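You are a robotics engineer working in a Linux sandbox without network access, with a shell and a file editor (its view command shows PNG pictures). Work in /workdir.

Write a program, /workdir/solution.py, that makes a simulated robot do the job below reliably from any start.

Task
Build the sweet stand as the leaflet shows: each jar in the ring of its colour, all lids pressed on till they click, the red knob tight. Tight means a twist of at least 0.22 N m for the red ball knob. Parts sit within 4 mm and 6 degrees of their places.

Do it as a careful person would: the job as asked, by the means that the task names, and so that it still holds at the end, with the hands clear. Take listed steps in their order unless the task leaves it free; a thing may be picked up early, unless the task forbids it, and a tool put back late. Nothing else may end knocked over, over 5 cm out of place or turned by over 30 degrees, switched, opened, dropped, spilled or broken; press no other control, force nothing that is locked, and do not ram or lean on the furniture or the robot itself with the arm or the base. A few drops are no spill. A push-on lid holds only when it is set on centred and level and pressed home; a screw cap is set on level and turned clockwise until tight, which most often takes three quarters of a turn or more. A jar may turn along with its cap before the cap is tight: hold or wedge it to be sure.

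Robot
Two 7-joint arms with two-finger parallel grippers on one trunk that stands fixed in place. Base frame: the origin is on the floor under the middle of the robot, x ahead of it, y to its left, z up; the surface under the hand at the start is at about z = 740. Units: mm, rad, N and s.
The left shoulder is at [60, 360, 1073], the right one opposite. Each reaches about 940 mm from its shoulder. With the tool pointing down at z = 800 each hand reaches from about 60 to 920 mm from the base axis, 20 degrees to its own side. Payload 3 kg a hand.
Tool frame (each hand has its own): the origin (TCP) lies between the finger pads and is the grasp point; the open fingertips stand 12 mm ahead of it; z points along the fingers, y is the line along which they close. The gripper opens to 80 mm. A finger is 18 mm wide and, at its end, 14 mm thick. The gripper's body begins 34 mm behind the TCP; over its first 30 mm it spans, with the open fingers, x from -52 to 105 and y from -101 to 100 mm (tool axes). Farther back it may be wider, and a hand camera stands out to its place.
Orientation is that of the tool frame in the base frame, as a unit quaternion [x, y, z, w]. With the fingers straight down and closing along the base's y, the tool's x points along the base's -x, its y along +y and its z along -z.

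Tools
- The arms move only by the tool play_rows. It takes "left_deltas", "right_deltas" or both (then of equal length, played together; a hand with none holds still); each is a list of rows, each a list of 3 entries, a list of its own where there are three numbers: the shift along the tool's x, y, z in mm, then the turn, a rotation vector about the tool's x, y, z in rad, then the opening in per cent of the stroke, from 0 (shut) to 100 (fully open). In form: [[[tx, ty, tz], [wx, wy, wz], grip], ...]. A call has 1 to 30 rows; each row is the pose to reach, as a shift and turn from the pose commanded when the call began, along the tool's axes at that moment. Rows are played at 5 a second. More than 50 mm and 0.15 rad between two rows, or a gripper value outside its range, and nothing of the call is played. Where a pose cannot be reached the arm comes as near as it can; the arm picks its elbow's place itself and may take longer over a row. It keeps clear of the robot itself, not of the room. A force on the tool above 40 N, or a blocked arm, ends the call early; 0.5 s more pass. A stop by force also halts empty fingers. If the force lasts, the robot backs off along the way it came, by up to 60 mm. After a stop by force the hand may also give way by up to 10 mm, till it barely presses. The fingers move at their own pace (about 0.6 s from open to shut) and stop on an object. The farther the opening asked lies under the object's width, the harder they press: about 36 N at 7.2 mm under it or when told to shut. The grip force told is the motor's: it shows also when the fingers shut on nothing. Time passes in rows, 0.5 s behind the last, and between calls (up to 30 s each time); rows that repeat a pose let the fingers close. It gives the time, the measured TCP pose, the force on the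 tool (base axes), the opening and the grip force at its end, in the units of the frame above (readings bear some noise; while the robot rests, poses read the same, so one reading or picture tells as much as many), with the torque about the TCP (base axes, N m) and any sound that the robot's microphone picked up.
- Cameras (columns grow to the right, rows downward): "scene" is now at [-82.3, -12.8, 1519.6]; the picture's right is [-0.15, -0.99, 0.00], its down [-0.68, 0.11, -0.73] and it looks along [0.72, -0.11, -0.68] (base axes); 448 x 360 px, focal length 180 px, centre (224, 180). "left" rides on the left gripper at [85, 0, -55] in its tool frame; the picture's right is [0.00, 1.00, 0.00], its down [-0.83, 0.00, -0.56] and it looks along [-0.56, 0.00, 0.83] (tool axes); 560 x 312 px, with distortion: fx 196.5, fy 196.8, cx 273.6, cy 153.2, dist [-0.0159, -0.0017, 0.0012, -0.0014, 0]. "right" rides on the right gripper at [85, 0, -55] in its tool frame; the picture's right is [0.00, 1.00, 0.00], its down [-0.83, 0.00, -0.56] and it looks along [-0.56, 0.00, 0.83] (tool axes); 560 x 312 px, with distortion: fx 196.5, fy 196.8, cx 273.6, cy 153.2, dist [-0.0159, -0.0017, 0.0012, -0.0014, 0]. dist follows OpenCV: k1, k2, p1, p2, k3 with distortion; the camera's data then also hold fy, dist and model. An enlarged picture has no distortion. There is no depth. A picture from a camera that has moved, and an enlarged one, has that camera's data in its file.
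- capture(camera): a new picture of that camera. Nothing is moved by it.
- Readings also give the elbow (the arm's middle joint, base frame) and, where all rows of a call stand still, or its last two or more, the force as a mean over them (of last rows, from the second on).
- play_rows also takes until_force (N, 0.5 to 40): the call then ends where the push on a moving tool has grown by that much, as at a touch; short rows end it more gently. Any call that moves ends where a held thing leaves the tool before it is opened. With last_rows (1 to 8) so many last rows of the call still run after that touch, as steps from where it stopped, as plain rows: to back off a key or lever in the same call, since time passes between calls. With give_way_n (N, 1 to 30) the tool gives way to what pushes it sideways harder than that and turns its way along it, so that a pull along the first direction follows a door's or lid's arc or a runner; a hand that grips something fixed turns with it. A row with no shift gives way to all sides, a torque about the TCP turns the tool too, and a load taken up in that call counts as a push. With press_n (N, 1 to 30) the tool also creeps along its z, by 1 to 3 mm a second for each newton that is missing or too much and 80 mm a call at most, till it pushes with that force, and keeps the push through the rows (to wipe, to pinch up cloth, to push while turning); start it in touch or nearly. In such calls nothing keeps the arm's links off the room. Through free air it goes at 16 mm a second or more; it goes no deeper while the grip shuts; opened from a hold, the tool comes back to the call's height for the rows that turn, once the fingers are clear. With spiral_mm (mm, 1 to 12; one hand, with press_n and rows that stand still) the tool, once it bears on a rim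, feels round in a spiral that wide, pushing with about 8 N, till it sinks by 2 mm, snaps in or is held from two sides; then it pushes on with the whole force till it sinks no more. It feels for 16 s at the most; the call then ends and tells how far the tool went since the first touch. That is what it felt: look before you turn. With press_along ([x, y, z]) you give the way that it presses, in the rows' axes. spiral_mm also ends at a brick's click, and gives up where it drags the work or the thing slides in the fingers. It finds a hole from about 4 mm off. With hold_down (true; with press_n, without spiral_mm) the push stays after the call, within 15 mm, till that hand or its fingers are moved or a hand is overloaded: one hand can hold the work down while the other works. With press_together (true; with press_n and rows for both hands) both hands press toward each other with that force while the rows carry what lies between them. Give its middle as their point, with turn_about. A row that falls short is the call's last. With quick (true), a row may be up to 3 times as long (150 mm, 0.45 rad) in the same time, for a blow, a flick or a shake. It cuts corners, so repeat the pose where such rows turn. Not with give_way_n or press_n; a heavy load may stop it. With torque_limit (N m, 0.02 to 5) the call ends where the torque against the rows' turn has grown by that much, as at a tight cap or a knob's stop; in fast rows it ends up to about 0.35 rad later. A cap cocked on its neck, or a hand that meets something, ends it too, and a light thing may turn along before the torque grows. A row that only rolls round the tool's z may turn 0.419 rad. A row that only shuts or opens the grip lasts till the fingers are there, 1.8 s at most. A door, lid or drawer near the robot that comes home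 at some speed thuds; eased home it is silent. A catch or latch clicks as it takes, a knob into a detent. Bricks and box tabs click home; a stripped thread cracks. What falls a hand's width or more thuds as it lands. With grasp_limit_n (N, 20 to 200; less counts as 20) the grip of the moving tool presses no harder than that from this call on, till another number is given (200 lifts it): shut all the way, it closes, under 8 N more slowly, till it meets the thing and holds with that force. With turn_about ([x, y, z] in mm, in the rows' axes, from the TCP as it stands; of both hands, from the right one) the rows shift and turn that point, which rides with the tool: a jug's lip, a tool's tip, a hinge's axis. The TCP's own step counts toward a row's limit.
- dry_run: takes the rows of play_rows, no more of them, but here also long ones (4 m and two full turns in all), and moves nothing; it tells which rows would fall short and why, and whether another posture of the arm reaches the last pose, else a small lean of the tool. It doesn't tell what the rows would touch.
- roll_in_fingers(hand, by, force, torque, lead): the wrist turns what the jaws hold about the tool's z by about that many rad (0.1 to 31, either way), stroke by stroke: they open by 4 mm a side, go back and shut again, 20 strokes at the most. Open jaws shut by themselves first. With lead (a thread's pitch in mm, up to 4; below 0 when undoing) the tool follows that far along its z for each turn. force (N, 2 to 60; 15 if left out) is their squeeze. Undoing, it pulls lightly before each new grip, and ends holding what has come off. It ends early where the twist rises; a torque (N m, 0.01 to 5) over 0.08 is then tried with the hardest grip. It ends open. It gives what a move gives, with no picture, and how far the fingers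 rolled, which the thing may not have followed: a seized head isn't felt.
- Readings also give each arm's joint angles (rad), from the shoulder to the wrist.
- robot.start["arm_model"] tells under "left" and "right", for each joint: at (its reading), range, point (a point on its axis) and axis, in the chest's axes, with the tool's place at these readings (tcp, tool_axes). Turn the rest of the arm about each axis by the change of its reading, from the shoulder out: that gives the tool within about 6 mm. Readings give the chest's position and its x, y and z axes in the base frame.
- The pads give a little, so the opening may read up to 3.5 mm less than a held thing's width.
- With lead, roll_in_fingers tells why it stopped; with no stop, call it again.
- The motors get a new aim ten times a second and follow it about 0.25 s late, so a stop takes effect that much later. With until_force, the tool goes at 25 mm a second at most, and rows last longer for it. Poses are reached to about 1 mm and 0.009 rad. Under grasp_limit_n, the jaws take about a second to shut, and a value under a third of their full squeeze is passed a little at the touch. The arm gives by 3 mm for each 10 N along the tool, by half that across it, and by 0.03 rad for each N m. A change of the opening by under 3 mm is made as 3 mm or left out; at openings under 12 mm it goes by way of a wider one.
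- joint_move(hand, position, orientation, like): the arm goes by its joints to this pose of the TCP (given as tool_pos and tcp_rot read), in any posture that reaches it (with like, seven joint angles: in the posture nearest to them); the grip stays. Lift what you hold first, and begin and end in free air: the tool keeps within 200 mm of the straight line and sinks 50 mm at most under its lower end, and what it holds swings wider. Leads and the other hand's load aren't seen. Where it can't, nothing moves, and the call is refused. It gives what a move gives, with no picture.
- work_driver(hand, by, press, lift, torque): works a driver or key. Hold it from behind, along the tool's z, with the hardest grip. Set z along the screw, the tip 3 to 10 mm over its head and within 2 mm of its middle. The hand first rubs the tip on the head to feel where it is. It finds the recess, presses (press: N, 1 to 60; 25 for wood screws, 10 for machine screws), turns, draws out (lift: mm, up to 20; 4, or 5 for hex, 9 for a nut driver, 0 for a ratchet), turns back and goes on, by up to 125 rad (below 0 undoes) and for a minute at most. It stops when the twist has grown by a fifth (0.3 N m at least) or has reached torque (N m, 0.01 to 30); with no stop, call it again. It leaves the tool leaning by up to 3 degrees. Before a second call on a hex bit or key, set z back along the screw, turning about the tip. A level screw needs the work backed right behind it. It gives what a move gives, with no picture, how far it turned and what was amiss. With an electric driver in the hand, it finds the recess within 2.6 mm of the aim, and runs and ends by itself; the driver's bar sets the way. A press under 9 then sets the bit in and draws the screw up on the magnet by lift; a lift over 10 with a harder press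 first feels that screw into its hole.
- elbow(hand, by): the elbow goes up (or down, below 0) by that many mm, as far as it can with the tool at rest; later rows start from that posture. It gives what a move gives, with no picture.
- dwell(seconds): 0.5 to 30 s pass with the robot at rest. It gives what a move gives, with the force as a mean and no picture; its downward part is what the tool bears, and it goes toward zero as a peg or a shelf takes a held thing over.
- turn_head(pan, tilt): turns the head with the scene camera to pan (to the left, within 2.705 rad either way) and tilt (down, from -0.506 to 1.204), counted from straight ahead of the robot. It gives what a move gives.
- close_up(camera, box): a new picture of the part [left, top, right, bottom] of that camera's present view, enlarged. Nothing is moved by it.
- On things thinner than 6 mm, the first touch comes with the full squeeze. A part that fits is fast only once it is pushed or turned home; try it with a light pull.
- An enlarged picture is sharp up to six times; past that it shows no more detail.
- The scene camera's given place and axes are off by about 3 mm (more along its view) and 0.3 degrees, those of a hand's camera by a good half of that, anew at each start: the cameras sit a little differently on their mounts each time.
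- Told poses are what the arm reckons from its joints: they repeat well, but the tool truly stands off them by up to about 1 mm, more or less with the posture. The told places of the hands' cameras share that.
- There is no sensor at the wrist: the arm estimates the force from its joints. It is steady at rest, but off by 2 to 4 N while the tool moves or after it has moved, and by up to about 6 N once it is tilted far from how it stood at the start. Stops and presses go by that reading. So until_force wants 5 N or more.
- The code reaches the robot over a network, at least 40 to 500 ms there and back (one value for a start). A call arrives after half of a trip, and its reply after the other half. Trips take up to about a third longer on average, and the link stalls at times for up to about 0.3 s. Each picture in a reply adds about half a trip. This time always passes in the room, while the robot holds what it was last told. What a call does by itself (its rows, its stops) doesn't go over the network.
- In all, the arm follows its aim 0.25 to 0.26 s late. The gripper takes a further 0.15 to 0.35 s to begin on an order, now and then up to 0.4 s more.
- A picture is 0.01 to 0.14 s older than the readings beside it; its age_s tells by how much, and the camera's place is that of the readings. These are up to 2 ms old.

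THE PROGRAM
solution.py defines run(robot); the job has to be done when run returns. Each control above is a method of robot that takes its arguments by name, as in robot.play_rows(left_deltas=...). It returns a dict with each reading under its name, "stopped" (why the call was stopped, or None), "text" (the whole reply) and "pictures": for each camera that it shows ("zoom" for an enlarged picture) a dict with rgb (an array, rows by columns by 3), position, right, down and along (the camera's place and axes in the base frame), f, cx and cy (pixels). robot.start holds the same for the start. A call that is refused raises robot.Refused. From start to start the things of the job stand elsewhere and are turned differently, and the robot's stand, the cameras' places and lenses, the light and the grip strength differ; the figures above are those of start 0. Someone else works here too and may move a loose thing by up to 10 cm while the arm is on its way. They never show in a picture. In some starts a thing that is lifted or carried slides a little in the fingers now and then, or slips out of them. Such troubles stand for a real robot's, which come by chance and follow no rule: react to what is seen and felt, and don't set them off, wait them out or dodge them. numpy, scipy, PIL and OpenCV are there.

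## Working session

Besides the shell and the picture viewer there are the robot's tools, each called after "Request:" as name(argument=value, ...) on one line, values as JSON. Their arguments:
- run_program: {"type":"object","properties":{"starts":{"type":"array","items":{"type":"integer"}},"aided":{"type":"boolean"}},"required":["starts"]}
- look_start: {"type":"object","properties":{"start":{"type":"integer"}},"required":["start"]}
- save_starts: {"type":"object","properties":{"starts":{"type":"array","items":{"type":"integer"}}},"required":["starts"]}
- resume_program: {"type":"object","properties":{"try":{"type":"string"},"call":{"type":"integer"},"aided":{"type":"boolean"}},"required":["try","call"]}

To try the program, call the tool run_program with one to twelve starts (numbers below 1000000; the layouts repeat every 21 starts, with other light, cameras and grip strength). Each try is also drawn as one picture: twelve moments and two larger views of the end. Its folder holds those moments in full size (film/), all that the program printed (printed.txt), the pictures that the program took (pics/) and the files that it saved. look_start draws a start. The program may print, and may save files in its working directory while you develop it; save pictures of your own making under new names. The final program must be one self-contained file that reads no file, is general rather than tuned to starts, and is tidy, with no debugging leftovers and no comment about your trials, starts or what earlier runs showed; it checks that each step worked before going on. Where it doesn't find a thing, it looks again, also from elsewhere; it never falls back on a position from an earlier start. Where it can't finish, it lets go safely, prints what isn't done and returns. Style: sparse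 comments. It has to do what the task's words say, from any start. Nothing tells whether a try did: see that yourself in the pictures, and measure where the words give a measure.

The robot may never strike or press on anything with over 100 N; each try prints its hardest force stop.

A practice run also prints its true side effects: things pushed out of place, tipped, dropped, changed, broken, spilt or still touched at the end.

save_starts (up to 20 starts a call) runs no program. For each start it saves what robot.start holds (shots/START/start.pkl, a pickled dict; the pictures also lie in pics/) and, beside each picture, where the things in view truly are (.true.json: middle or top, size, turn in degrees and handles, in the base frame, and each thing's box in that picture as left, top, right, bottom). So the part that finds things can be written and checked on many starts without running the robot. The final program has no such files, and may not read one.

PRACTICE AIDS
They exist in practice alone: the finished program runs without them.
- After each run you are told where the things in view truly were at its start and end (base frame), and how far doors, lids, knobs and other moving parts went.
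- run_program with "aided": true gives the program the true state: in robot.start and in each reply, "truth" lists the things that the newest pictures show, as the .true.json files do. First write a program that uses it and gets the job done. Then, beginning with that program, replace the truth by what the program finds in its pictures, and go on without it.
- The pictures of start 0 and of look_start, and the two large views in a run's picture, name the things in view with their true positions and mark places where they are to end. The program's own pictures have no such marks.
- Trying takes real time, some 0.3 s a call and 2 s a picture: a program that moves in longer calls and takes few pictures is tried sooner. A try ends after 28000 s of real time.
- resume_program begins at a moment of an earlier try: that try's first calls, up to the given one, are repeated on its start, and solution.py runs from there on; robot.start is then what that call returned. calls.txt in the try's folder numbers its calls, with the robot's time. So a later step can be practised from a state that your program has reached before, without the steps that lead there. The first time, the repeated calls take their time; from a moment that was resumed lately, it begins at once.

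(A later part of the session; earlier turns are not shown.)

```bash
cd /workdir; cat src/a_kin.py src/b_move.py src/z_log.py
```

```text
"""Builds the sweet stand: jars, lids, sleeves, upper tier and knob, in the order of the leaflet."""
from contextlib import suppress
from functools import cache
from typing import NamedTuple

import cv2
import numpy as np
from scipy.optimize import linear_sum_assignment
from scipy.signal import fftconvolve
from scipy.sparse.csgraph import dijkstra
from scipy.spatial.transform import Rotation

UP = np.array([0.0, 0.0, 1.0])
DEG = np.pi / 180
TABLE = 740.0
WALL_Y = 505.0
TRAY_SIZE = np.array([317.0, 308.0])
PAD, CAMERA = np.array([0.0, 0.0, 6.0]), np.array([85.0, 0.0, -54.5])
YAWS = np.arange(-180, 180, 5) * DEG


def rot_z(a):
    c, s, o = np.cos(a), np.sin(a), np.zeros(np.shape(a))
    return np.moveaxis(np.array([[c, -s, o], [s, c, o], [o, o, o + 1]]), (0, 1), (-2, -1))


def rot_y(a):
    c, s, o = np.cos(a), np.sin(a), np.zeros(np.shape(a))
    return np.moveaxis(np.array([[c, o, s], [o, o + 1, o], [-s, o, c]]), (0, 1), (-2, -1))


def attitude(yaw, pitch):
    """Tool axes with level jaws; the camera faces along yaw and the fingers lean that way by pitch."""
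    return rot_z(yaw) @ rot_y(np.pi - np.asarray(pitch, float))


def wrap(a):
    return (a + np.pi) % (2 * np.pi) - np.pi


def apply(R, v):
    return (R @ np.asarray(v, float)[..., None])[..., 0]


def norm(v):
    return np.linalg.norm(v, axis=-1)


def unit(v):
    return v / norm(v)[..., None]


def polar(r, azimuth, z):
    return np.array([r * np.cos(azimuth * DEG), r * np.sin(azimuth * DEG), z])


def heading(R):
    return np.arctan2(R[..., 1, 0] - R[..., 0, 1], R[..., 0, 0] + R[..., 1, 1])


def tilt(R):
    return np.arccos(np.clip(R[..., 2, 2], -1, 1))


class Kinematics:
    """Closed-form model of one arm; the left arm is the mirror image of the right one."""
    UPPER, FORE, HAND = np.array([82.5, 0, 316]), np.array([-82.5, 0, 384]), np.array([-88.0, 0, 207])

    def __init__(self, side, start):
        model = start['arm_model'][side]
        self.limits = np.array(model['range'])
        self.shoulder = np.array(model['point'][0]) + start['chest position']
        self.mirror = np.array([1, -1 if side == 'left' else 1, 1])

    def forward(self, q):
        """TCP, tool axes, and the arm's links as balls (centre, radius)."""
        q = np.moveaxis(np.asarray(q, float), -1, 0)
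        R3 = rot_z(q[0]) @ rot_y(q[1]) @ rot_z(q[2])
        R4 = R3 @ rot_y(q[3])
        R5 = R4 @ rot_z(q[4])
        R6 = R5 @ rot_y(q[5])
        elbow = R3 @ self.UPPER
        wrist = elbow + R4 @ self.FORE
        links = [(elbow, 85), (elbow / 2, 70)]
        links += [(wrist + R5 @ [0, y, -z], r) for y, z, r in (
            (-10, 0, 52), (35, 0, 54), (82, 0, 50), (82, 50, 42), (76, 100, 42), (55, 150, 48),
            (20, 200, 56), (0, 260, 62), (0, 330, 66))]
        links += [(wrist + R6 @ [-44, 0, 0], 50)]
        centres = np.stack([c for c, _ in links], -2) * self.mirror + self.shoulder
        tcp = (wrist + R6 @ self.HAND) * self.mirror + self.shoulder
        return tcp, R6 @ rot_z(q[6]) * np.outer(self.mirror, self.mirror), centres, np.array([r for _, r in links])

    def inverse(self, p, R, q7):
        """Joint angles with the elbow up for a given last joint; NaN where the pose is out of reach."""
        R6 = R * np.outer(self.mirror, self.mirror) @ rot_z(-q7)
        wrist = (p - self.shoulder) * self.mirror - R6 @ self.HAND
        a, b = norm(self.UPPER), norm(self.FORE)
        straight = np.arctan2(82.5, 316) + np.arctan2(82.5, 384)
        with np.errstate(invalid='ignore'):
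            q4 = straight + np.arccos((norm(wrist) ** 2 - a * a - b * b) / (2 * a * b))
            v4 = rot_y(-q4) @ self.UPPER + self.FORE
            v6 = apply(np.swapaxes(R6, -1, -2), wrist)
            spread = np.arccos(v4[..., 2] / np.hypot(v6[..., 0], v6[..., 2]))
        found = []
        for sign in (1, -1):
            q6 = wrap(sign * spread - np.arctan2(v6[..., 0], v6[..., 2]) - 1) + 1
            u = apply(rot_y(q6), v6)
            q5 = wrap(np.arctan2(0, v4[..., 0]) - np.arctan2(u[..., 1], u[..., 0]))
            R3 = R6 @ rot_y(-q6) @ rot_z(-q5) @ rot_y(-q4)
            for s in (1, -1):
                q1 = np.arctan2(s * R3[..., 1, 2], s * R3[..., 0, 2])
                q3 = np.arctan2(s * R3[..., 2, 1], -s * R3[..., 2, 0])
                q2 = s * np.arccos(np.clip(R3[..., 2, 2], -1, 1))
                found.append(np.stack([q1, q2, q3, q4, q5, q6, q7 + 0 * q1], -1))
        return np.stack(found, -2)

    def margin(self, q):
        return np.nan_to_num(np.minimum(q - self.limits[:, 0], self.limits[:, 1] - q).min(-1), nan=-1)


def box_balls(xs, ys, zs, r, step):
    axes = [np.linspace(lo + r, hi - r, max(1, int(np.ceil((hi - lo - 2 * r) / step)) + 1)) for lo, hi in (xs, ys, zs)]
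    grid = np.stack(np.meshgrid(*axes), -1).reshape(-1, 3)
    return np.c_[grid, np.full(len(grid), r)]


HAND_BALLS = np.vstack([
    box_balls((-20, 20), (-102, 102), (-46, -34), 6, 9.5),
    box_balls((-21, 21), (-104, 104), (-124, -38), 21, 20),
    box_balls((-53, -31), (-16, 16), (-100, -46), 4, 8),
    box_balls((75, 107), (-14, 14), (-82, -48), 10, 8),
    [[x, 0, -95 + (x - 30) * 0.55, 6] for x in range(30, 80, 8)],
    [[0, y, -135, 26] for y in (-68, -45, 45, 68)],
    [[0, 0, -z, 46] for z in range(135, 270, 22)],
    [[0, 0, -100, 34]]])
SIGHT_BALLS = np.c_[np.linspace(CAMERA, 3 * PAD, 12)[:9], np.zeros(9)]


def hand_balls(opening):
    finger = [[x, y, z, r] for x in (-5, 5) for y, z, r in (
        (4, 8, 4.5), (10, 8, 4.5), (4, 0, 4.5), (10, 0, 4.5), (14, -8, 5), (18, -16, 5), (21, -23, 5), (20, -31, 6))]
    finger = np.array(finger) + [0, opening / 2, 0, 0]
    return np.vstack([finger, finger * [1, -1, 1, 1], HAND_BALLS])


def gap_to(cylinders, centres, radii):
    """Least distance from balls to upright cylinders given as rows of x, y, radius, bottom, top."""
    gap = np.full(centres.shape[:-2], 500.0)
    for x, y, r, z0, z1 in cylinders:
        side = np.hypot(centres[..., 0] - x, centres[..., 1] - y) - r
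        end = np.abs(centres[..., 2] - (z0 + z1) / 2) - (z1 - z0) / 2
        d = np.hypot(np.maximum(side, 0), np.maximum(end, 0)) + np.minimum(np.maximum(side, end), 0)
        gap = np.minimum(gap, (d - radii).min(-1))
    return gap


class Trouble(Exception):
    """A step did not work as planned."""


class Refusal(Trouble):
    """The robot would not make a move."""


class Tray(NamedTuple):
    middle: np.ndarray
    yaw: float

    def depth(self, points):
        """How far inside the rim these points lie."""
        return (TRAY_SIZE / 2 - abs((points[..., :2] - self.middle) @ rot_z(self.yaw)[:2, :2])).min(-1)


def floor_at(points, trays):
    return TABLE + 4 * np.any([tray.depth(points) > 0 for tray in trays], 0)


class Space:
    """What the arms keep clear of: upright cylinders, the table and trays, the wall on the left and the leaflet."""

    def __init__(self, cylinders, trays):
        self.cylinders, self.trays = cylinders, trays
        self.leaflet_x = trays[1].middle[0] + 180 if trays else 860

    def gap(self, centres, radii):
        x, y, z = np.moveaxis(centres, -1, 0)
        leaflet = np.maximum(np.maximum(0.92 * (self.leaflet_x - x) + 0.39 * (z - TABLE), y + 235), z - 1010)
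        room = (np.minimum(leaflet, WALL_Y - y) - radii).min(-1)
        return np.minimum(room, gap_to(self.cylinders, centres, radii))

    def tool_gap(self, p, R, balls):
        """Gap of tool-borne balls to all things, and their height over table and trays."""
        centres, radii = p[..., None, :] + balls[:, :3] @ np.swapaxes(R, -1, -2), balls[:, 3]
        floor = TABLE + 0 * radii
        for tray in self.trays:
            depth = tray.depth(centres)
            floor = np.maximum(floor, TABLE + np.where(abs(depth - 3) < radii + 7, 12, 4 * (depth > 0)))
        return self.gap(centres, radii), (centres[..., 2] - radii - floor).min(-1)


class Stance(NamedTuple):
    """How the hand stands before it comes straight down."""
    R: np.ndarray
    posture: np.ndarray


def shortfall(value, wanted):
    return np.maximum(0, 1 - value / wanted) ** 2


class Arm:
    LAST_JOINT = np.arange(-3.5, 1.95, 0.04)

    def __init__(self, robot, side):
        self.robot, self.side = robot, side
        self.kin = Kinematics(side, robot.start)
        self.grip = 100.0
        self.mount = np.zeros(3)
        self.parked = False
        self.way_out = None
        self.heard = ''
        self.rng = np.random.default_rng(0)
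        self.hold(None)
        self.read(robot.start)

    def hold(self, part, foot=None, axes=None):
        """Notes what is in the hand, with its foot and axes in the tool frame."""
        self.held, self.foot, self.axes, self.load = part, foot, axes, np.zeros((0, 4))
        if part:
            balls = part.balls()
            self.load = np.c_[foot + balls[:, :3] @ axes.T, balls[:, 3]]

    def foot_pos(self):
        return self.p + self.R @ self.foot

    def slack(self):
        """How far the held part can slide down before it is lost."""
        return self.held.height + 9 - (PAD - self.foot) @ self.axes[:, 2]

    def read(self, reply):
        self.p = np.array(reply[self.side + '_tool_pos'], float)
        self.R = Rotation.from_quat(reply[self.side + '_tcp_rot']).as_matrix()
        self.q = np.array(reply[self.side + '_joint angles'], float)
        self.force = np.array(reply[self.side + '_wrist_force'], float)
        self.opening = reply[self.side + '_opening']
        self.heard += ' '.join(line for line in reply['text'].splitlines() if line.startswith('heard'))
        part = self.held
        if part:
            part.pos, part.R = self.foot_pos(), self.R @ self.axes
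            if self.opening < 8:
                part.astray, part.misses = True, part.misses + 1
                self.hold(None)
                raise Trouble(f'the {part.name} slipped out')
        return reply

    def call(self, tool, **arguments):
        try:
            return self.read(tool(**arguments))
        except self.robot.Refused as refusal:
            raise Refusal(f'{self.side} arm: {refusal}') from None

    def cylinders(self):
        _, _, centres, radii = self.kin.forward(self.q)
        hand = np.array([[0, y, -70, 60] for y in (-60, 0, 60)] + [[0, 0, 0, 55], [80, 0, -65, 35], [0, 0, -200, 60]])
        centres, radii = np.vstack([centres, self.p + hand[:, :3] @ self.R.T]), np.r_[radii, hand[:, 3]]
        return [(x, y, r + 20, z - r - 20, z + r + 20) for (x, y, z), r in zip(centres, radii)]

    def play(self, rows, **options):
        rows = [[np.asarray(t, float).tolist(), np.asarray(w, float).tolist(), self.grip] for t, w in rows]
        return self.call(self.robot.play_rows, **{self.side + '_deltas': rows}, **options)

    def stay(self, rows=2, **options):
        return self.play([(np.zeros(3), np.zeros(3))] * rows, **options)

    def jaws(self, opening):
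        self.grip = float(np.clip(opening / 0.8, 0, 100))
        self.stay()

    def slide(self, shift, step=15.0, **options):
        """Straight move by a shift in base axes."""
        n = int(np.clip(np.ceil(norm(shift) / step), 1, 30))
        return self.play([(self.R.T @ shift * k / n, np.zeros(3)) for k in range(1, n + 1)], **options)

    def roll(self, angle, **options):
        n = int(np.clip(np.ceil(abs(angle) / 0.14), 1, 30))
        return self.play([(np.zeros(3), angle * k / n * UP) for k in range(1, n + 1)], **options)

    def jump(self, p, R, like=None):
        like = self.q if like is None else like
        reply = self.call(self.robot.joint_move, hand=self.side, position=np.asarray(p).tolist(), like=like.tolist(),
                          orientation=Rotation.from_matrix(R).as_quat().tolist())
        if reply['stopped']:
            raise Trouble(f'{self.side} arm {reply["stopped"]}')

    def swing(self, q, halvings=2):
        try:
            self.jump(*self.kin.forward(q)[:2], q)
        except Refusal:
            if not halvings:
                raise
            self.swing((self.q + q) / 2, halvings - 1)
            self.swing(q, halvings - 1)

    def back_out(self):
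        """Rises straight to the height from which the hand came down."""
        if self.way_out is not None and self.way_out > self.p[2] + 2:
            if self.slide((self.way_out - self.p[2]) * UP, 10)['stopped']:
                self.stay()
                raise Trouble(f'the {self.side} hand was stopped on its way up')
        self.way_out = None

    def postures(self, p, R):
        q = self.kin.inverse(p, R, self.LAST_JOINT).reshape(-1, 7)
        q = q[self.kin.margin(q) > 0.06]
        return q[(q[:, 3] > 0.68) & (np.abs(q[:, 0]) < 1.9) & (q[:, 1] > -0.9) & (np.abs(q[:, 2]) < 2.0)]

    def nearest(self, p, R, like):
        q = self.postures(p, R)
        return q[norm(q - like).argmin()] if len(q) else None

    def strain(self, q, space):
        """Cost of postures: near things, near the joints' ends, stretched or with the elbow swung far out."""
        _, _, centres, radii = self.kin.forward(q)
        gap = np.minimum(space.gap(centres, radii), (centres[..., 2] - radii).min(-1) - TABLE - 20)
        cost = (3 * shortfall(gap, 45) + shortfall(self.kin.margin(q), 0.35) + shortfall(q[..., 3] - 0.6, 0.35)
                + 0.03 * (q[..., 4] ** 2 + q[..., 2] ** 2) + 0.004 * q[..., 6] ** 2)
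        return np.where((gap > 8) & (centres[..., 0, 2] > np.minimum(1080, centres[..., 2, 2] + 110)), cost, np.inf)

    def approaches(self, point, pitch, opening, rise, space):
        """For each yaw, the cost and the stance of coming straight down till the pads are at point."""
        R, balls = attitude(YAWS, pitch + 0 * YAWS), hand_balls(opening)
        low = point - R @ PAD
        heights = np.linspace(0, rise, int(rise / 22) + 2)
        gap, floor = space.tool_gap(low + heights[:, None, None] * UP, R, balls)
        gap, floor = gap.min(0), floor.min(0)
        blind = shortfall(np.maximum(space.tool_gap(low, R, SIGHT_BALLS)[0], 0), 14)
        costs, stances = np.full(len(YAWS), np.inf), [None] * len(YAWS)
        for i in np.flatnonzero((gap > 3.5) & (floor > 0.5)):
            q = self.postures(low[i], R[i])
            high = self.postures(low[i] + rise * UP, R[i])
            if len(q) and len(high):
                apart = norm(q[:, None] - high)
                cost = np.maximum(self.strain(q, space), self.strain(high, space)[apart.argmin(1)])
                cost += 0.3 * np.maximum(0, apart.min(1) - rise / 150) ** 2
                costs[i] = cost.min() + 3 * shortfall(gap[i], 25) + blind[i]
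                stances[i] = Stance(R[i], high[apart[cost.argmin()].argmin()])
        return costs, stances

    def sweep(self, stance, opening, drop):
        """Balls that fill the room which hand and wrist take up when they have come down from a stance."""
        p, R, centres, radii = self.kin.forward(stance.posture)
        hand = hand_balls(opening)
        return np.vstack([p + hand[:, :3] @ R.T, centres]) - drop * UP, np.r_[hand[:, 3], radii + 10]

    def gaps(self, q, space):
        p, R, centres, radii = self.kin.forward(q)
        gap, floor = space.tool_gap(p, R, np.vstack([hand_balls(self.opening), self.load]))
        links = np.minimum(space.gap(centres, radii), (centres[..., 2] - radii).min(-1) - TABLE - 12)
        gap = np.minimum(np.minimum(gap, floor), links - 8)
        if self.held:
            gap = np.where(tilt(R @ self.axes) < max(12 * DEG, tilt(self.R @ self.axes) + 8 * DEG), gap, -50)
        return gap, p

    def route(self, goal, space):
        """Postures to pass on the way to goal, from a lazily checked roadmap."""
        nodes = [self.q, goal]
        ends = np.array(nodes)
        end_gap, end_p = self.gaps(ends, space)
        end_R = self.kin.forward(ends)[1]
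        yaw = np.arctan2(-end_R[:, 0, 1], end_R[:, 1, 1])
        pitch = np.arctan2(-end_R[:, 2, 0], -end_R[:, 2, 2])
        roll = (ends[0, 6] - ends[1, 6]) * self.kin.mirror[1]
        turn = roll + wrap(yaw[1] - yaw[0] - roll)

        def spare(q):
            gap, p = self.gaps(q, space)
            return (gap - np.minimum((end_gap - 2.5 + 0.12 * norm(p[..., None, :] - end_p)).min(-1), 20)).min()

        @cache
        def clear(i, j):
            step = np.abs(nodes[i] - nodes[j])
            counts = 5, int(max(step[:4].max() / 0.025, step.max() / 0.07)) + 3
            return all(spare(np.linspace(nodes[i], nodes[j], n)[1:-1]) >= 0 for n in counts)

        def add_node(t, spread):
            p = end_p[0] + t * (end_p[1] - end_p[0]) + self.rng.normal(0, spread, 3)
            p[2] = max(p[2], end_p[:, 2].min()) + self.rng.random() * 1.5 * spread
            R = attitude(yaw[0] + t * turn + self.rng.normal(0, spread / 250), pitch[0] + t * (pitch[1] - pitch[0]))
            for inward in np.outer((0, 0.5, 1, 2), spread * unit((self.kin.shoulder - p) * [1, 1, 0])):
                q = self.nearest(p + inward, R, ends[0] + t * (ends[1] - ends[0]))
                if q is not None and spare(q) > 1.5:
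                    return nodes.append(q)

        blocked, path = [], [0, 1]
        for spread in (40, 70, 110, 150, 40, 70, 110, 150, 200, None):
            weight = norm((np.array(nodes)[:, None] - nodes) * [1.5, 1.5, 1, 1.5, 0.7, 0.7, 0.4]) ** 2 + 0.3
            for _ in range(200):
                for i, j in blocked:
                    weight[i, j] = weight[j, i] = 0
                before, path = dijkstra(weight, indices=1, return_predecessors=True)[1], [0]
                while before[path[-1]] >= 0:
                    path.append(before[path[-1]])
                if path[-1] != 1:
                    break
                faults = [edge for edge in zip(path, path[1:]) if not clear(*edge)]
                if not faults:
                    way = [0]
                    while way[-1] != 1:
                        way.append(next(j for j in path[::-1] if clear(way[-1], j)))
                    return [nodes[i] for i in way]
                blocked += faults
            for k in range(32 if spread else 0):
                add_node(*((k % 2, 0.4 * spread) if k < 10 else (self.rng.random(), spread)))
        raise Trouble(f'no free way for the {self.side} arm')

    def travel(self, goal, space):
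        path = self.route(goal, space)
        self.parked = False
        for a, b in zip(path, path[1:]):
            length = norm(np.diff(self.kin.forward(np.array([a, b]))[0], axis=0))[0]
            n = int(max(length / 300, np.abs(b - a)[:6].max() / 1.2)) + 1
            for q in np.linspace(a, b, n + 1)[1:]:
                self.swing(q)


import pickle, time, sys, traceback
np.set_printoptions(precision=1, suppress=True, linewidth=200)
LOG, ST = [], dict(n=0, truth=[], t=0.0)
OUT = open('log.txt', 'w')
_print = print
def say(*a): _print(*a, file=OUT, flush=True)
def print(*a): _print(f'[{ST["t"]:.0f}]', *a); say(f'[{ST["t"]:.0f}] >>>', *a)
_match, _read, _View, _call = match, Arm.read, View.__init__, Arm.call
def picture(self, arm, box):
    o = self.robot.close_up(camera=arm.side, box=[int(round(e)) for e in box]); ST['n'] += 1
    ST['truth'] = o.get('truth') or []; p = o['pictures']['zoom']
    if 'heard' in o['text']: say('    ! in picture', o['text'])
    LOG.append(dict(k='pic', n=ST['n'], side=arm.side, opening=arm.opening, p=arm.p, R=arm.R, truth=ST['truth'], mount=arm.mount, held=arm.held and arm.held.name, t=ST['t'],
                    cam={k: v for k, v in p.items() if k != 'rgb'}, by=[f.name for f in traceback.extract_stack()[-7:-1]]))
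    return p
Scene.picture = picture
def vinit(self, p, m): _View(self, p, m); self.n = ST['n']
View.__init__ = vinit
def true_of(part, pos):
    key = {'base': 'stand base', 'rod': 'stand base', 'upper tier': 'upper tier', 'long sleeve': 'long', 'short sleeve': 'short', 'lid': 'jar lid', 'knob': 'knob'}.get(part, part.split()[0] + ' sweet')
    c = [t for t in ST['truth'] if key in t['name']]
    if not c: return None
    P = lambda t: np.array([*t['centre'][:2], t['foot_top_z'][0]])
    t = min(c, key=lambda t: norm(P(t) - pos))
    return None if part == 'lid' and norm(P(t) - pos) > 30 else (P(t), t['yaw'] + 90, t['tilt'])
def match(views, outline, pos, R, motions, spans, blockers=()):
    out = _match(views, outline, pos, R, motions, spans, blockers)
    f = sys._getframe(1); by = f.f_code.co_name
    if by == 'fit': by = f.f_back.f_code.co_name
    if by in ('fit_resting', 'fit_freely'): return out
    name = outline.__self__.name if hasattr(outline, '__self__') else outline.__name__
    tr = true_of(name, out[0])
    LOG.append(dict(k='match', by=by, name=name, outline=outline.__name__, ns=[v.n for v in views], pos=pos, R=R, motions=motions, spans=spans, blockers=blockers if by != 'fit_freely' else (), out=tuple(out), true=tr))
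    if by not in ('survey', '<listcomp>', 'fit_freely') and not (by == 'refine' and ST['n'] < 12) or by == 'fit_freely' and out[2] > 0.4:
        e = '' if tr is None else f'err {out[0] - tr[0]} prior {pos - tr[0]}' + (f' yaw {wrap(heading(out[1]) - tr[1] * DEG) / DEG:.1f}' if name in ('base', 'upper tier') else '') + (f' truetilt {tr[2]}' if tr[2] else '')
        say(f'    #{views[0].n} {by} {name} share {out[2]:.2f}{"" if out[3] else " hidden"} moved {out[0] - pos} tilt {tilt(out[1]) / DEG:.1f} {e}')
    return out
def read(self, reply):
    ST['t'] = reply['time']
    x = [l for l in reply['text'].split('\n') if l.startswith('heard') or 'left the tool' in l or 'short' in l or 'limit' in l or 'rolled' in l or 'twist' in l or 'block' in l]
    if x: say('    !', ST['t'], x, reply[self.side + '_tool_pos'], reply[self.side + '_opening'], [f.name for f in traceback.extract_stack()[-7:-2]])
    if any('limit' in l or 'thud' in l or 'crack' in l for l in x): print(x)
    return _read(self, reply)
Arm.read = read
def call(self, tool, **k):
    try: return _call(self, tool, **k)
    except Refusal as e: say('    ! refused', e, self.p, self.q.tolist(), k); raise
Arm.call = call
def traced(cls, name, show):
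    f = getattr(cls, name)
    def g(self, *a, **k):
        t = time.process_time(); r = f(self, *a, **k); say(f'  [{ST["t"]:.0f}] {name}', show(self, a, r), f'cpu {time.process_time() - t:.1f}'); return r
    setattr(cls, name, g)
def yp(R): return round(np.arctan2(-R[2, 0], -R[2, 2]) / DEG), round(np.arctan2(-R[0, 1], R[1, 1]) / DEG)
traced(Handling, 'plan', lambda s, a, r: (a[0].name, a[0].pos.round().tolist(), r and (r[0].height, yp(r.take.R), yp(r.put.R))))
traced(Handling, 'relay', lambda s, a, r: (a[0].name, round(a[1] / DEG), r, a[0].pos))
traced(Handling, 'clear_way', lambda s, a, r: (a[0].name, r))
traced(Scene, 'seek', lambda s, a, r: (a[0].name, a[1], '->', r.pos, round(tilt(r.R) / DEG), round(r.share, 2), r.points))
traced(Handling, 'take', lambda s, a, r: (a[0].side, a[1].name, a[0].opening))
traced(Handling, 'sink', lambda s, a, r: f'{a[1]:.0f} {r:.1f} force {a[0].force}')
traced(Scene, 'survey', lambda s, a, r: [p.name for p in s.parts if p.pos is None or p.astray])
traced(Scene, 'search', lambda s, a, r: (a[0].name, a[0].pos, round(tilt(a[0].R) / DEG), a[0].pos is not None and true_of(a[0].name, a[0].pos)))
for n in ('seat_jar', 'close_jar', 'thread', 'start_knob', 'tighten'): traced(Job, n, lambda s, a, r: a[0].name + ' DONE')
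_run = run
def run(robot):
    try: _run(robot)
    finally: pickle.dump(LOG, open('log.pkl', 'wb')); print('cpu', round(time.process_time()))
```

```bash
cd /workdir; sed -n 1,400p src/f_job.py
```

```text
HOVER = 90.0
SIDESTEPS = [np.zeros(3)] + [polar(r, a + turn, 0) for r, turn in ((1.6, 0), (2.8, 30), (3.2, 0)) for a in range(0, 360, 60)]
LOOKOUTS = {'left': [(660, 330, 180), (820, 230, 180), (660, 120, 180), (810, 30, 170)],
            'right': [(660, -560, 180), (820, -440, 180), (660, -310, 180), (800, -130, -170), (640, -50, -170)]}
PARKING = {'left': (430, 300, 1080), 'right': (430, -480, 1080)}
TWIST, THREAD_PITCH = 0.38, 1.25
EASY_REACH = 920.0


class Plan(NamedTuple):
    grasp: Grasp
    height: float  # of the pads over the foot
    take: Stance
    put: Stance
    cost: float


class Scene:
    """Knows where the parts are, and looks for them."""

    def __init__(self, robot):
        self.robot = robot
        self.left, self.right = self.arms = Arm(robot, 'left'), Arm(robot, 'right')
        self.base, self.rod = Part('base', BASE), Part('rod', ROD)
        self.tier, self.knob = Part('upper tier', TIER), Part('knob', KNOB)
        self.long, self.short = Part('long sleeve', LONG), Part('short sleeve', SHORT)
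        self.jars = {colour: Part(colour + ' jar', JAR, colour) for colour in COLOURS}
        self.lids = [Part('lid', LID) for _ in COLOURS]
        self.parts = [self.base, self.rod, self.tier, self.long, self.short, self.knob, *self.jars.values(), *self.lids]
        self.trays, self.obstacles, self.overviews = [], {}, []
        self.rng = np.random.default_rng(0)

    def known(self, *skip):
        return [part for part in self.parts if part.pos is not None and part not in skip]

    def cylinders(self, *skip):
        return [cylinder for part in self.known(*skip) for cylinder in part.cylinders()]

    def space(self, arm, *skip):
        other = self.left if arm is self.right else self.right
        unseen = [] if self.base.on_stand else [(760, -170, 110, TABLE, 1015), (780, 150, 200, TABLE, 875)]
        return Space(self.cylinders(arm.held, *skip) + [*self.obstacles.values()] + unseen + other.cylinders(), self.trays)

    def go(self, arm, poses):
        """Goes to the easiest of these poses of the tool; tells whether there was one within reach."""
        space = self.space(arm)
        postures = np.vstack([arm.postures(p, R) for p, R in poses])
        if not len(postures):
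            return False
        cost = arm.strain(postures, space) + 0.05 * norm(postures - arm.q)
        for i in cost.argsort()[:200]:
            if np.isfinite(cost[i]) and arm.gaps(postures[i], space)[0] > 10:
                arm.travel(postures[i], space)
                return True
        return False

    def park(self, arm):
        if not arm.parked:
            arm.parked = self.go(arm, [(np.array(PARKING[arm.side]), attitude(yaw * DEG, 0.0)) for yaw in (-30, 0, 30)])

    def call_on(self, arm):
        self.park(self.left if arm is self.right else self.right)

    def picture(self, arm, box):
        return self.robot.close_up(camera=arm.side, box=[int(round(edge)) for edge in box])['pictures']['zoom']

    def calibrate(self, arm):
        """Finds how the camera sits on the hand, from the pads of the open fingers."""
        arm.jaws(80)
        mount, share = mount_from(self.picture(arm, (134, 156, 414, 312)))
        if share > 0.5:
            arm.mount = mount

    def look(self, arm, points, margin):
        """An enlarged view of these points and a margin round them, with the fingers masked."""
        d = (np.array(points) - arm.p - arm.R @ CAMERA) @ arm.R @ CAMERA_AXES
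        depth = np.maximum(d[:, 2:], 40)
        pixels, pad = PICTURE / 2 - [6, 3] + FOCAL * d[:, :2] / depth, FOCAL * margin / depth
        low, high = np.maximum((pixels - pad).min(0), 0), np.minimum((pixels + pad).max(0), PICTURE)
        size = PICTURE * np.clip(max(*((high - low) / PICTURE), FOCAL / depth.min() / 3.8), 0.2, 1)
        corner = np.clip((low + high - size) / 2, 0, PICTURE - size)
        view = View(self.picture(arm, np.r_[corner, corner + size]), arm.mount)
        view.cover_hand(arm.opening)
        return view

    def inspect(self, arm, point, height=150.0, margin=50, aside=polar(28, 180, 0)):
        """A view of the point from a height over it and a little aside."""
        self.call_on(arm)
        for height in (height, height + 60, height + 120):
            eye = point + aside + height * UP
            turns = attitude(YAWS[::4], np.arctan2(-aside @ rot_z(YAWS[::4]), height)[:, 0] - 19 * DEG)
            if self.go(arm, [(eye - R @ CAMERA, R) for R in turns]):
                return self.look(arm, [point], margin)
        raise Trouble('no place to look from')

    def move_stand(self, pos, R):
        if not self.base.on_stand:
            self.base.pos = self.rod.pos = pos
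            self.base.on_stand = self.rod.on_stand = True
        origin, turn = self.base.pos, R @ self.base.R.T
        for part in self.parts:
            if part.on_stand:
                part.pos, part.R = pos + turn @ (part.pos - origin), turn @ part.R

    def locate(self, part, view, span):
        """Measures where a part stands; one that is hidden from this view keeps its place."""
        fit = part.fit([view], span, self.cylinders(part))
        if fit.points and fit.share < max(0.25, 0.45 - 0.07 * part.misses):
            part.misses += 1
            part.astray = (part.on_stand or part.misses > 1) and part.kind not in (BASE, ROD)
            raise Trouble(f'the {part.name} is not where it was')
        if part is self.base:
            self.move_stand(fit.pos, fit.R)
        else:
            part.pos, part.R = fit.pos, fit.R

    def overview(self, spread):
        views = []
        for arm in self.arms:
            self.call_on(arm)
            for x, y, yaw in LOOKOUTS[arm.side]:
                R = attitude(yaw * DEG, -24 * DEG)
                eye = np.r_[[x, y] + self.rng.uniform(-spread, spread, 2), 1180]
                if self.go(arm, [(eye - R @ CAMERA, R)]):
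                    views.append(View(self.picture(arm, (82, 0, 466, 214)), arm.mount))
        return views

    def survey(self):
        """Finds the trays, the base and the parts beside it from above; new and moved ones anywhere on the table."""
        for part in self.known():
            part.astray |= part.lies()
        parts = [part for part in self.parts if part is self.base or not (part.on_stand or part.astray or part is self.rod)]
        for spread in (15 * self.base.on_stand, 40, 40):
            self.overviews = self.overview(spread)
            top = TopView(self.overviews)
            self.trays = self.trays or top.trays()
            if not self.trays:
                continue
            parts = [part for part in parts if part.pos is None or part.fit(top.views, 3, self.cylinders(part)).share < 0.5]
            for part in self.known(*parts):
                if not part.astray and (part is self.base or not part.on_stand):
                    top.keep_off(part.pos, part.radius)
            for part, fit in top.find(parts, self.trays).items():
                parts.remove(part)
                if part is not self.base:
                    part.pos, part.R = fit.pos, fit.R
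                    part.astray = fit.share < 0.38 or part is self.knob and part.misses > 0
                elif not part.on_stand or norm(fit.pos - part.pos) > 4:
                    self.move_stand(fit.pos, fit.R)
                if part.kind in (LONG, SHORT):
                    self.obstacles.setdefault('peg of the ' + part.name, (*part.pos[:2], 6, TABLE, TABLE + 35))
            if all(part.pos is not None for part in parts):
                break
        if not self.base.on_stand:
            raise Trouble('the trays and the base are not found')
        for part in parts:
            part.astray = part is not self.base

    def levels(self, part, xy):
        """Heights at which a fallen part may lie about here."""
        under = [other for other in self.known(part) if other.radius > 20 and not other.lies()
                 and norm(xy - other.pos[:2]) < other.radius + 15]
        tops = [other.pos[2] + max(top for r, _, top in other.kind.shape if r > 20) - 4 for other in under]
        covered = any(norm(xy - other.pos[:2]) < other.radius - 15 for other in under)
        return np.unique(np.round(tops + ([] if covered else [floor_at(xy, self.trays)])))

    def has_room(self, part, middle):
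        solid = [cylinder for cylinder in self.cylinders(part) if cylinder[2] > 9]
        twins = [other for other in self.known(part) if other.kind is part.kind]
        return gap_to(solid, middle[None], 0) > -3 and all(norm(middle - twin.middle()) > 14 for twin in twins)

    def hints(self, part, views, levels):
        """Places in these views that look like the part and are not taken, as cell and level, the likeliest first."""
        found = []
        for level in levels:
            top = TopView(views)
            likeness = top.likeness(part, level)
            for plate in {self.base, self.tier} & {*self.known(part)} if part.kind is LID else ():
                for colour in LOWER if plate is self.base else UPPER:
                    top.keep_off(plate.ring(colour), 5)
            for _ in range(20):
                cell = top.claim(likeness, 14, 0.15)
                if cell is None:
                    break
                fits = abs(self.levels(part, cell) - level).min(initial=9) < 5
                if fits and self.has_room(part, np.r_[cell, level + min(part.radius, part.height / 2)]):
                    found.append((top.at(likeness, cell), cell, level))
        return [entry[1:] for entry in sorted(found, key=lambda entry: -entry[0])]

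    def seek(self, part, place):
        """The best fit for the part in close views round a place."""
        near_seat = part.seat is not None and norm((place - part.seat)[:2]) < 60
        middle = np.r_[place[:2], part.seat[2] if near_seat else TABLE] + min(part.height / 2, 40) * UP
        arm, views = self.left if place[1] > 50 else self.right, []
        for azimuth in (180, 70, -70, 130, -130):
            if len(views) < 3:
                with suppress(Trouble):
                    views.append(self.inspect(arm, middle, 230, 75 + part.radius, polar(70, azimuth, 0)))
        blockers, R = np.array([c for c in self.cylinders(part) if norm(c[:2] - place[:2]) < 150 + c[2]]), rot_z(heading(part.R))
        best, most = Fit(place, R, 0.0), 0
        if len(views) < 2:
            return best
        tiles = [place[:2] + 30 * np.array([i, j]) for i in range(-3, 4) for j in range(-3, 4) if np.hypot(i, j) < 3.1]
        levels = {level for xy in tiles for level in self.levels(part, xy)}
        rounds = [[(part.seat, R, 6)]] if near_seat else []
        rounds += [[(*pose, 10) for pose in part.rests(*hint)] for hint in self.hints(part, views, levels)[:4]]
        rounds += [[(np.r_[xy, level], R, 16) for xy in tiles for level in self.levels(part, xy)]]
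        for guesses in rounds:
            fits = [part.fit_resting(views, *guess, blockers) for guess in guesses]
            fits = [fit for fit in fits if fit.points > 70 and self.has_room(part, part.middle(fit))]
            for rough in sorted(fits, key=lambda fit: -fit.share)[:4]:
                fit = part.fit_freely(views, rough.pos, rough.R, blockers)
                if fit.share + rough.share / 2 > most:
                    best, most = fit, fit.share + rough.share / 2
            if best.share > part.kind.proof + 0.1:
                break
        return best

    def places_to_look(self, part):
        if part.pos is not None:
            yield part.middle()
        hints = self.hints(part, self.overviews, (TABLE + 2, TABLE + PLATE + 4))
        on_table = [np.r_[cell, level] for cell, level in hints if cell[0] > self.trays[0].middle[0] - 215]
        yield from on_table[:3]

    def search(self, part):
        """Looks closely for a part round its last place, then wherever the overview shows something like it."""
        part.astray = False
        for place in self.places_to_look(part):
            fit = self.seek(part, place)
            if fit.share > part.kind.proof:
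                part.pos, part.R = fit.pos, fit.R if tilt(fit.R) > 3 * DEG else rot_z(heading(fit.R))
                floor = floor_at(part.pos, self.trays)
                if tilt(part.R) == 0 and part.pos[2] < floor + 8:
                    part.pos[2] = floor
                offset = part.middle() - self.base.pos
                part.on_stand = offset[2] > PLATE + 6 and norm(offset[:2]) < self.base.radius
                return
        print(f'the {part.name} is not found')
        if not part.fitted:
            part.pos, part.on_stand = None, False


class Handling(Scene):
    """Takes parts, carries them and puts them down."""

    def takes(self, arm, part, *skip):
        """A function of a grasp and a pitch against the part's axis: each yaw's cost and stance for taking the part."""
        space, axis = self.space(arm, part, *skip), part.R[:, 2] @ rot_z(YAWS)
        lean = np.where(abs(axis[:, 1]) < 0.5, np.arctan2(axis[:, 0], axis[:, 2]), np.nan)
        rise = part.kind.rise if part.on_stand else HOVER

        @cache
        def options(grasp, pitch):
            costs, stances = arm.approaches(part.grip_point(grasp.level(pitch)), pitch - lean, grasp.opening, rise, space)
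            costs += (25 + 200 * part.lies()) * axis[:, 1] ** 2
            return np.where(costs > 2.5 + part.misses, np.inf, costs), stances

        return options

    def puts(self, arm, part, goal, rise, support=None, slant=0.0):
        """The same for putting the part at goal; one that is laid down is to have its top toward the robot."""
        space = self.space(arm, part, support)

        @cache
        def options(grasp, pitch):
            axis = rot_y(np.sign(pitch) * slant)[:, 2]
            pads = goal + rot_z(YAWS) @ (part.foot_over(0 * UP, axis) + grasp.level(pitch) * axis)
            pads[:, 2] = np.maximum(pads[:, 2], goal[2] + 12.5)
            costs, stances = arm.approaches(pads, pitch - np.sign(pitch) * slant, grasp.width + 10, rise, space)
            if slant > 60 * DEG:
                costs += np.where(np.sign(pitch) * np.cos(YAWS) < -0.9, 0, np.inf)
            return costs, stances

        return options

    def plan(self, part, holds, takes, puts):
        """The best of these ways to hold the part, or None."""
        best, least = None, np.inf
        turn = round(wrap(heading(self.base.R) - heading(part.R)) / (YAWS[1] - YAWS[0]))
        for dislike, grasp, pitch in holds:
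            if least < 0.3 + dislike or np.isinf(takes(grasp, pitch)[0].min()):
                continue
            (take, take_stances), (put, put_stances) = takes(grasp, pitch), puts(grasp, pitch)
            i = take.argmin()
            j = (put + [0.05 * norm(stance.posture - take_stances[i].posture) if stance else 0 for stance in put_stances]).argmin()
            if part.kind is TIER:
                i = (take + np.roll(put, -turn)).argmin()
                j = (i + turn) % len(YAWS)
            if take[i] + put[j] + dislike < least:
                least = take[i] + put[j] + dislike
                best = Plan(grasp, grasp.level(pitch), take_stances[i], put_stances[j], least)
        return best

    def come_over(self, arm, stance):
        arm.travel(stance.posture, self.space(arm))
        arm.way_out = arm.p[2]

    def reach_round(self, arm, part, stance, height, opening):
        """Brings the open fingers round the part at a height over its foot, looking at it on the way."""
        planned, steep = Fit(part.pos, part.R, 1.0), stance.R[2, 0] > -0.7
        self.call_on(arm)
        arm.jaws(opening)
        if not steep:
            self.locate(part, self.inspect(arm, part.pos + part.height * part.R[:, 2]), 10)
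        self.come_over(arm, stance)
        for attempt in range(4):
            before, span = part.pos, 5 if attempt else 10
            view = self.look(arm, [part.pos, part.pos + part.height * part.R[:, 2]], part.radius + span)
            self.locate(part, view, span if steep else 2)
            if norm(part.pos - planned.pos) > 12 or norm(part.R[:, 2] - planned.R[:, 2]) > 8 * DEG:
                raise Trouble(f'the {part.name} has shifted')
            pads, top = part.grip_point(height), max(cylinder[4] for cylinder in part.cylinders())
            goal = pads - stance.R @ PAD + arm.p - view.p
            arm.jump(goal + (top + 16 - pads[2]) * UP, stance.R)
            if attempt and norm(part.pos - before) < 2.5:
                break
        arm.slide(goal - arm.p, 4, until_force=9)
        if norm(goal - arm.p) > 3:
            part.astray = True
            raise Trouble(f'the fingers met something at the {part.name}')
        return goal + stance.R @ PAD

    def take(self, arm, part, plan):
        """Takes the part and carries it over its goal."""
        grasp, height, take, put, _ = plan
        pads = self.reach_round(arm, part, take, height, grasp.opening)
        axis = take.R.T @ part.R[:, 2]
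        axes = Rotation.align_vectors([axis * [1, 0, 1]], [axis])[0].as_matrix() @ take.R.T @ part.R
        foot = arm.R.T @ (pads + part.pos - part.grip_point(height) - arm.p) * [1, 0, 1]
        arm.jaws(0)
        if abs(arm.opening - grasp.width) > 2.5:
            part.astray = part.on_stand
            raise Trouble(f'the {part.name} is not in the fingers')
        arm.hold(part, foot, axes)
        part.on_stand, arm.heard = False, ''
        arm.back_out()
        self.come_over(arm, put)

    def check_hold(self, arm, view):
        """Measures how the held part sits in the fingers, in which it may have slid; tells whether it was seen."""
        part, pos, R = arm.held, view.p + view.R @ arm.foot, view.R @ arm.axes
        across, best = view.R[:, 1], None
        swing = turn_about(view.p + view.R @ PAD - pos, across)
        motions = [np.r_[np.cross(across, UP), 0, 0, 0], Z, swing, np.r_[across, 0, 0, 0], TURN][:4 + (part.kind is TIER)]
        for slid in np.arange(0, arm.slack(), 4):
            spans = (3, 3, min(2 + slid / 3, 6), 0.7, 2)[:len(motions)]
            fit = match([view], part.outline, pos - slid * UP, R, motions, spans, self.cylinders(part))
            if best is None or fit.share > max(best.share + 0.1, 0.55):
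                best = fit
            if best.share > 0.72:
                break
        if best.share > 0.5:
            arm.hold(part, view.R.T @ (best.pos - view.p), view.R.T @ best.R)
            part.pos = best.pos
        return best.share > 0.5

    def levelled(self, arm, R):
        """These tool axes, turned so that the held part stands upright, and the tier in line with the base."""
        lean = np.cross(R @ arm.axes[:, 2], UP) @ R[:, 1]
        R = R @ rot_y(lean) if 1.2 * DEG < abs(lean) < 30 * DEG else R
        turn = wrap(heading(self.base.R) - heading(R @ arm.axes))
        return rot_z(turn) @ R if arm.held is self.tier and abs(turn) < 12 * DEG else R

    def sink(self, arm, z, step=1.2, force=6):
        """Lowers the held part till its foot is at z or it touches; tells how far above z it is."""
        for _ in range(8):
            drop = arm.foot_pos()[2] - z
            if drop < 1 or arm.slide(-min(drop, 30 * step) * UP, step, until_force=force)['stopped'] or drop <= 30 * step:
                break
        return arm.foot_pos()[2] - z

    def look_at_hold(self, arm):
        foot = arm.foot_pos()
        return self.check_hold(arm, self.look(arm, [foot - 10 * UP, foot + arm.held.height * UP], arm.held.radius + 12))

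    def rests_within(self, arm, z, slack):
        """Whether the held part's foot is less than slack over z; it may have slid down to there."""
        if arm.foot_pos()[2] > z + slack:
            self.look_at_hold(arm)
        return arm.foot_pos()[2] <= z + slack

    def line_up(self, R, mark, span, seat, height, depth=0):
        """Brings the held part's foot to a height over seat(), which follows the mark as it is seen."""
        arm, part = self.right, self.right.held
        for span in (span, 3):
            foot = arm.foot_pos()
            view = self.look(arm, [foot + part.height * UP, foot, seat() - depth * UP], part.radius + span + 8)
            self.check_hold(arm, view)
            if mark:
                self.locate(mark, view, span)
            R = self.levelled(arm, R)
            arm.jump(arm.p + seat() + height * UP - view.p - R @ arm.R.T @ view.R @ arm.foot, R)
        return R

    def enter(self, arm, R, z, slack):
        """Lowers the held part to z; where it catches higher than slack, tries again a little to the side."""
        start = arm.foot_pos()
```

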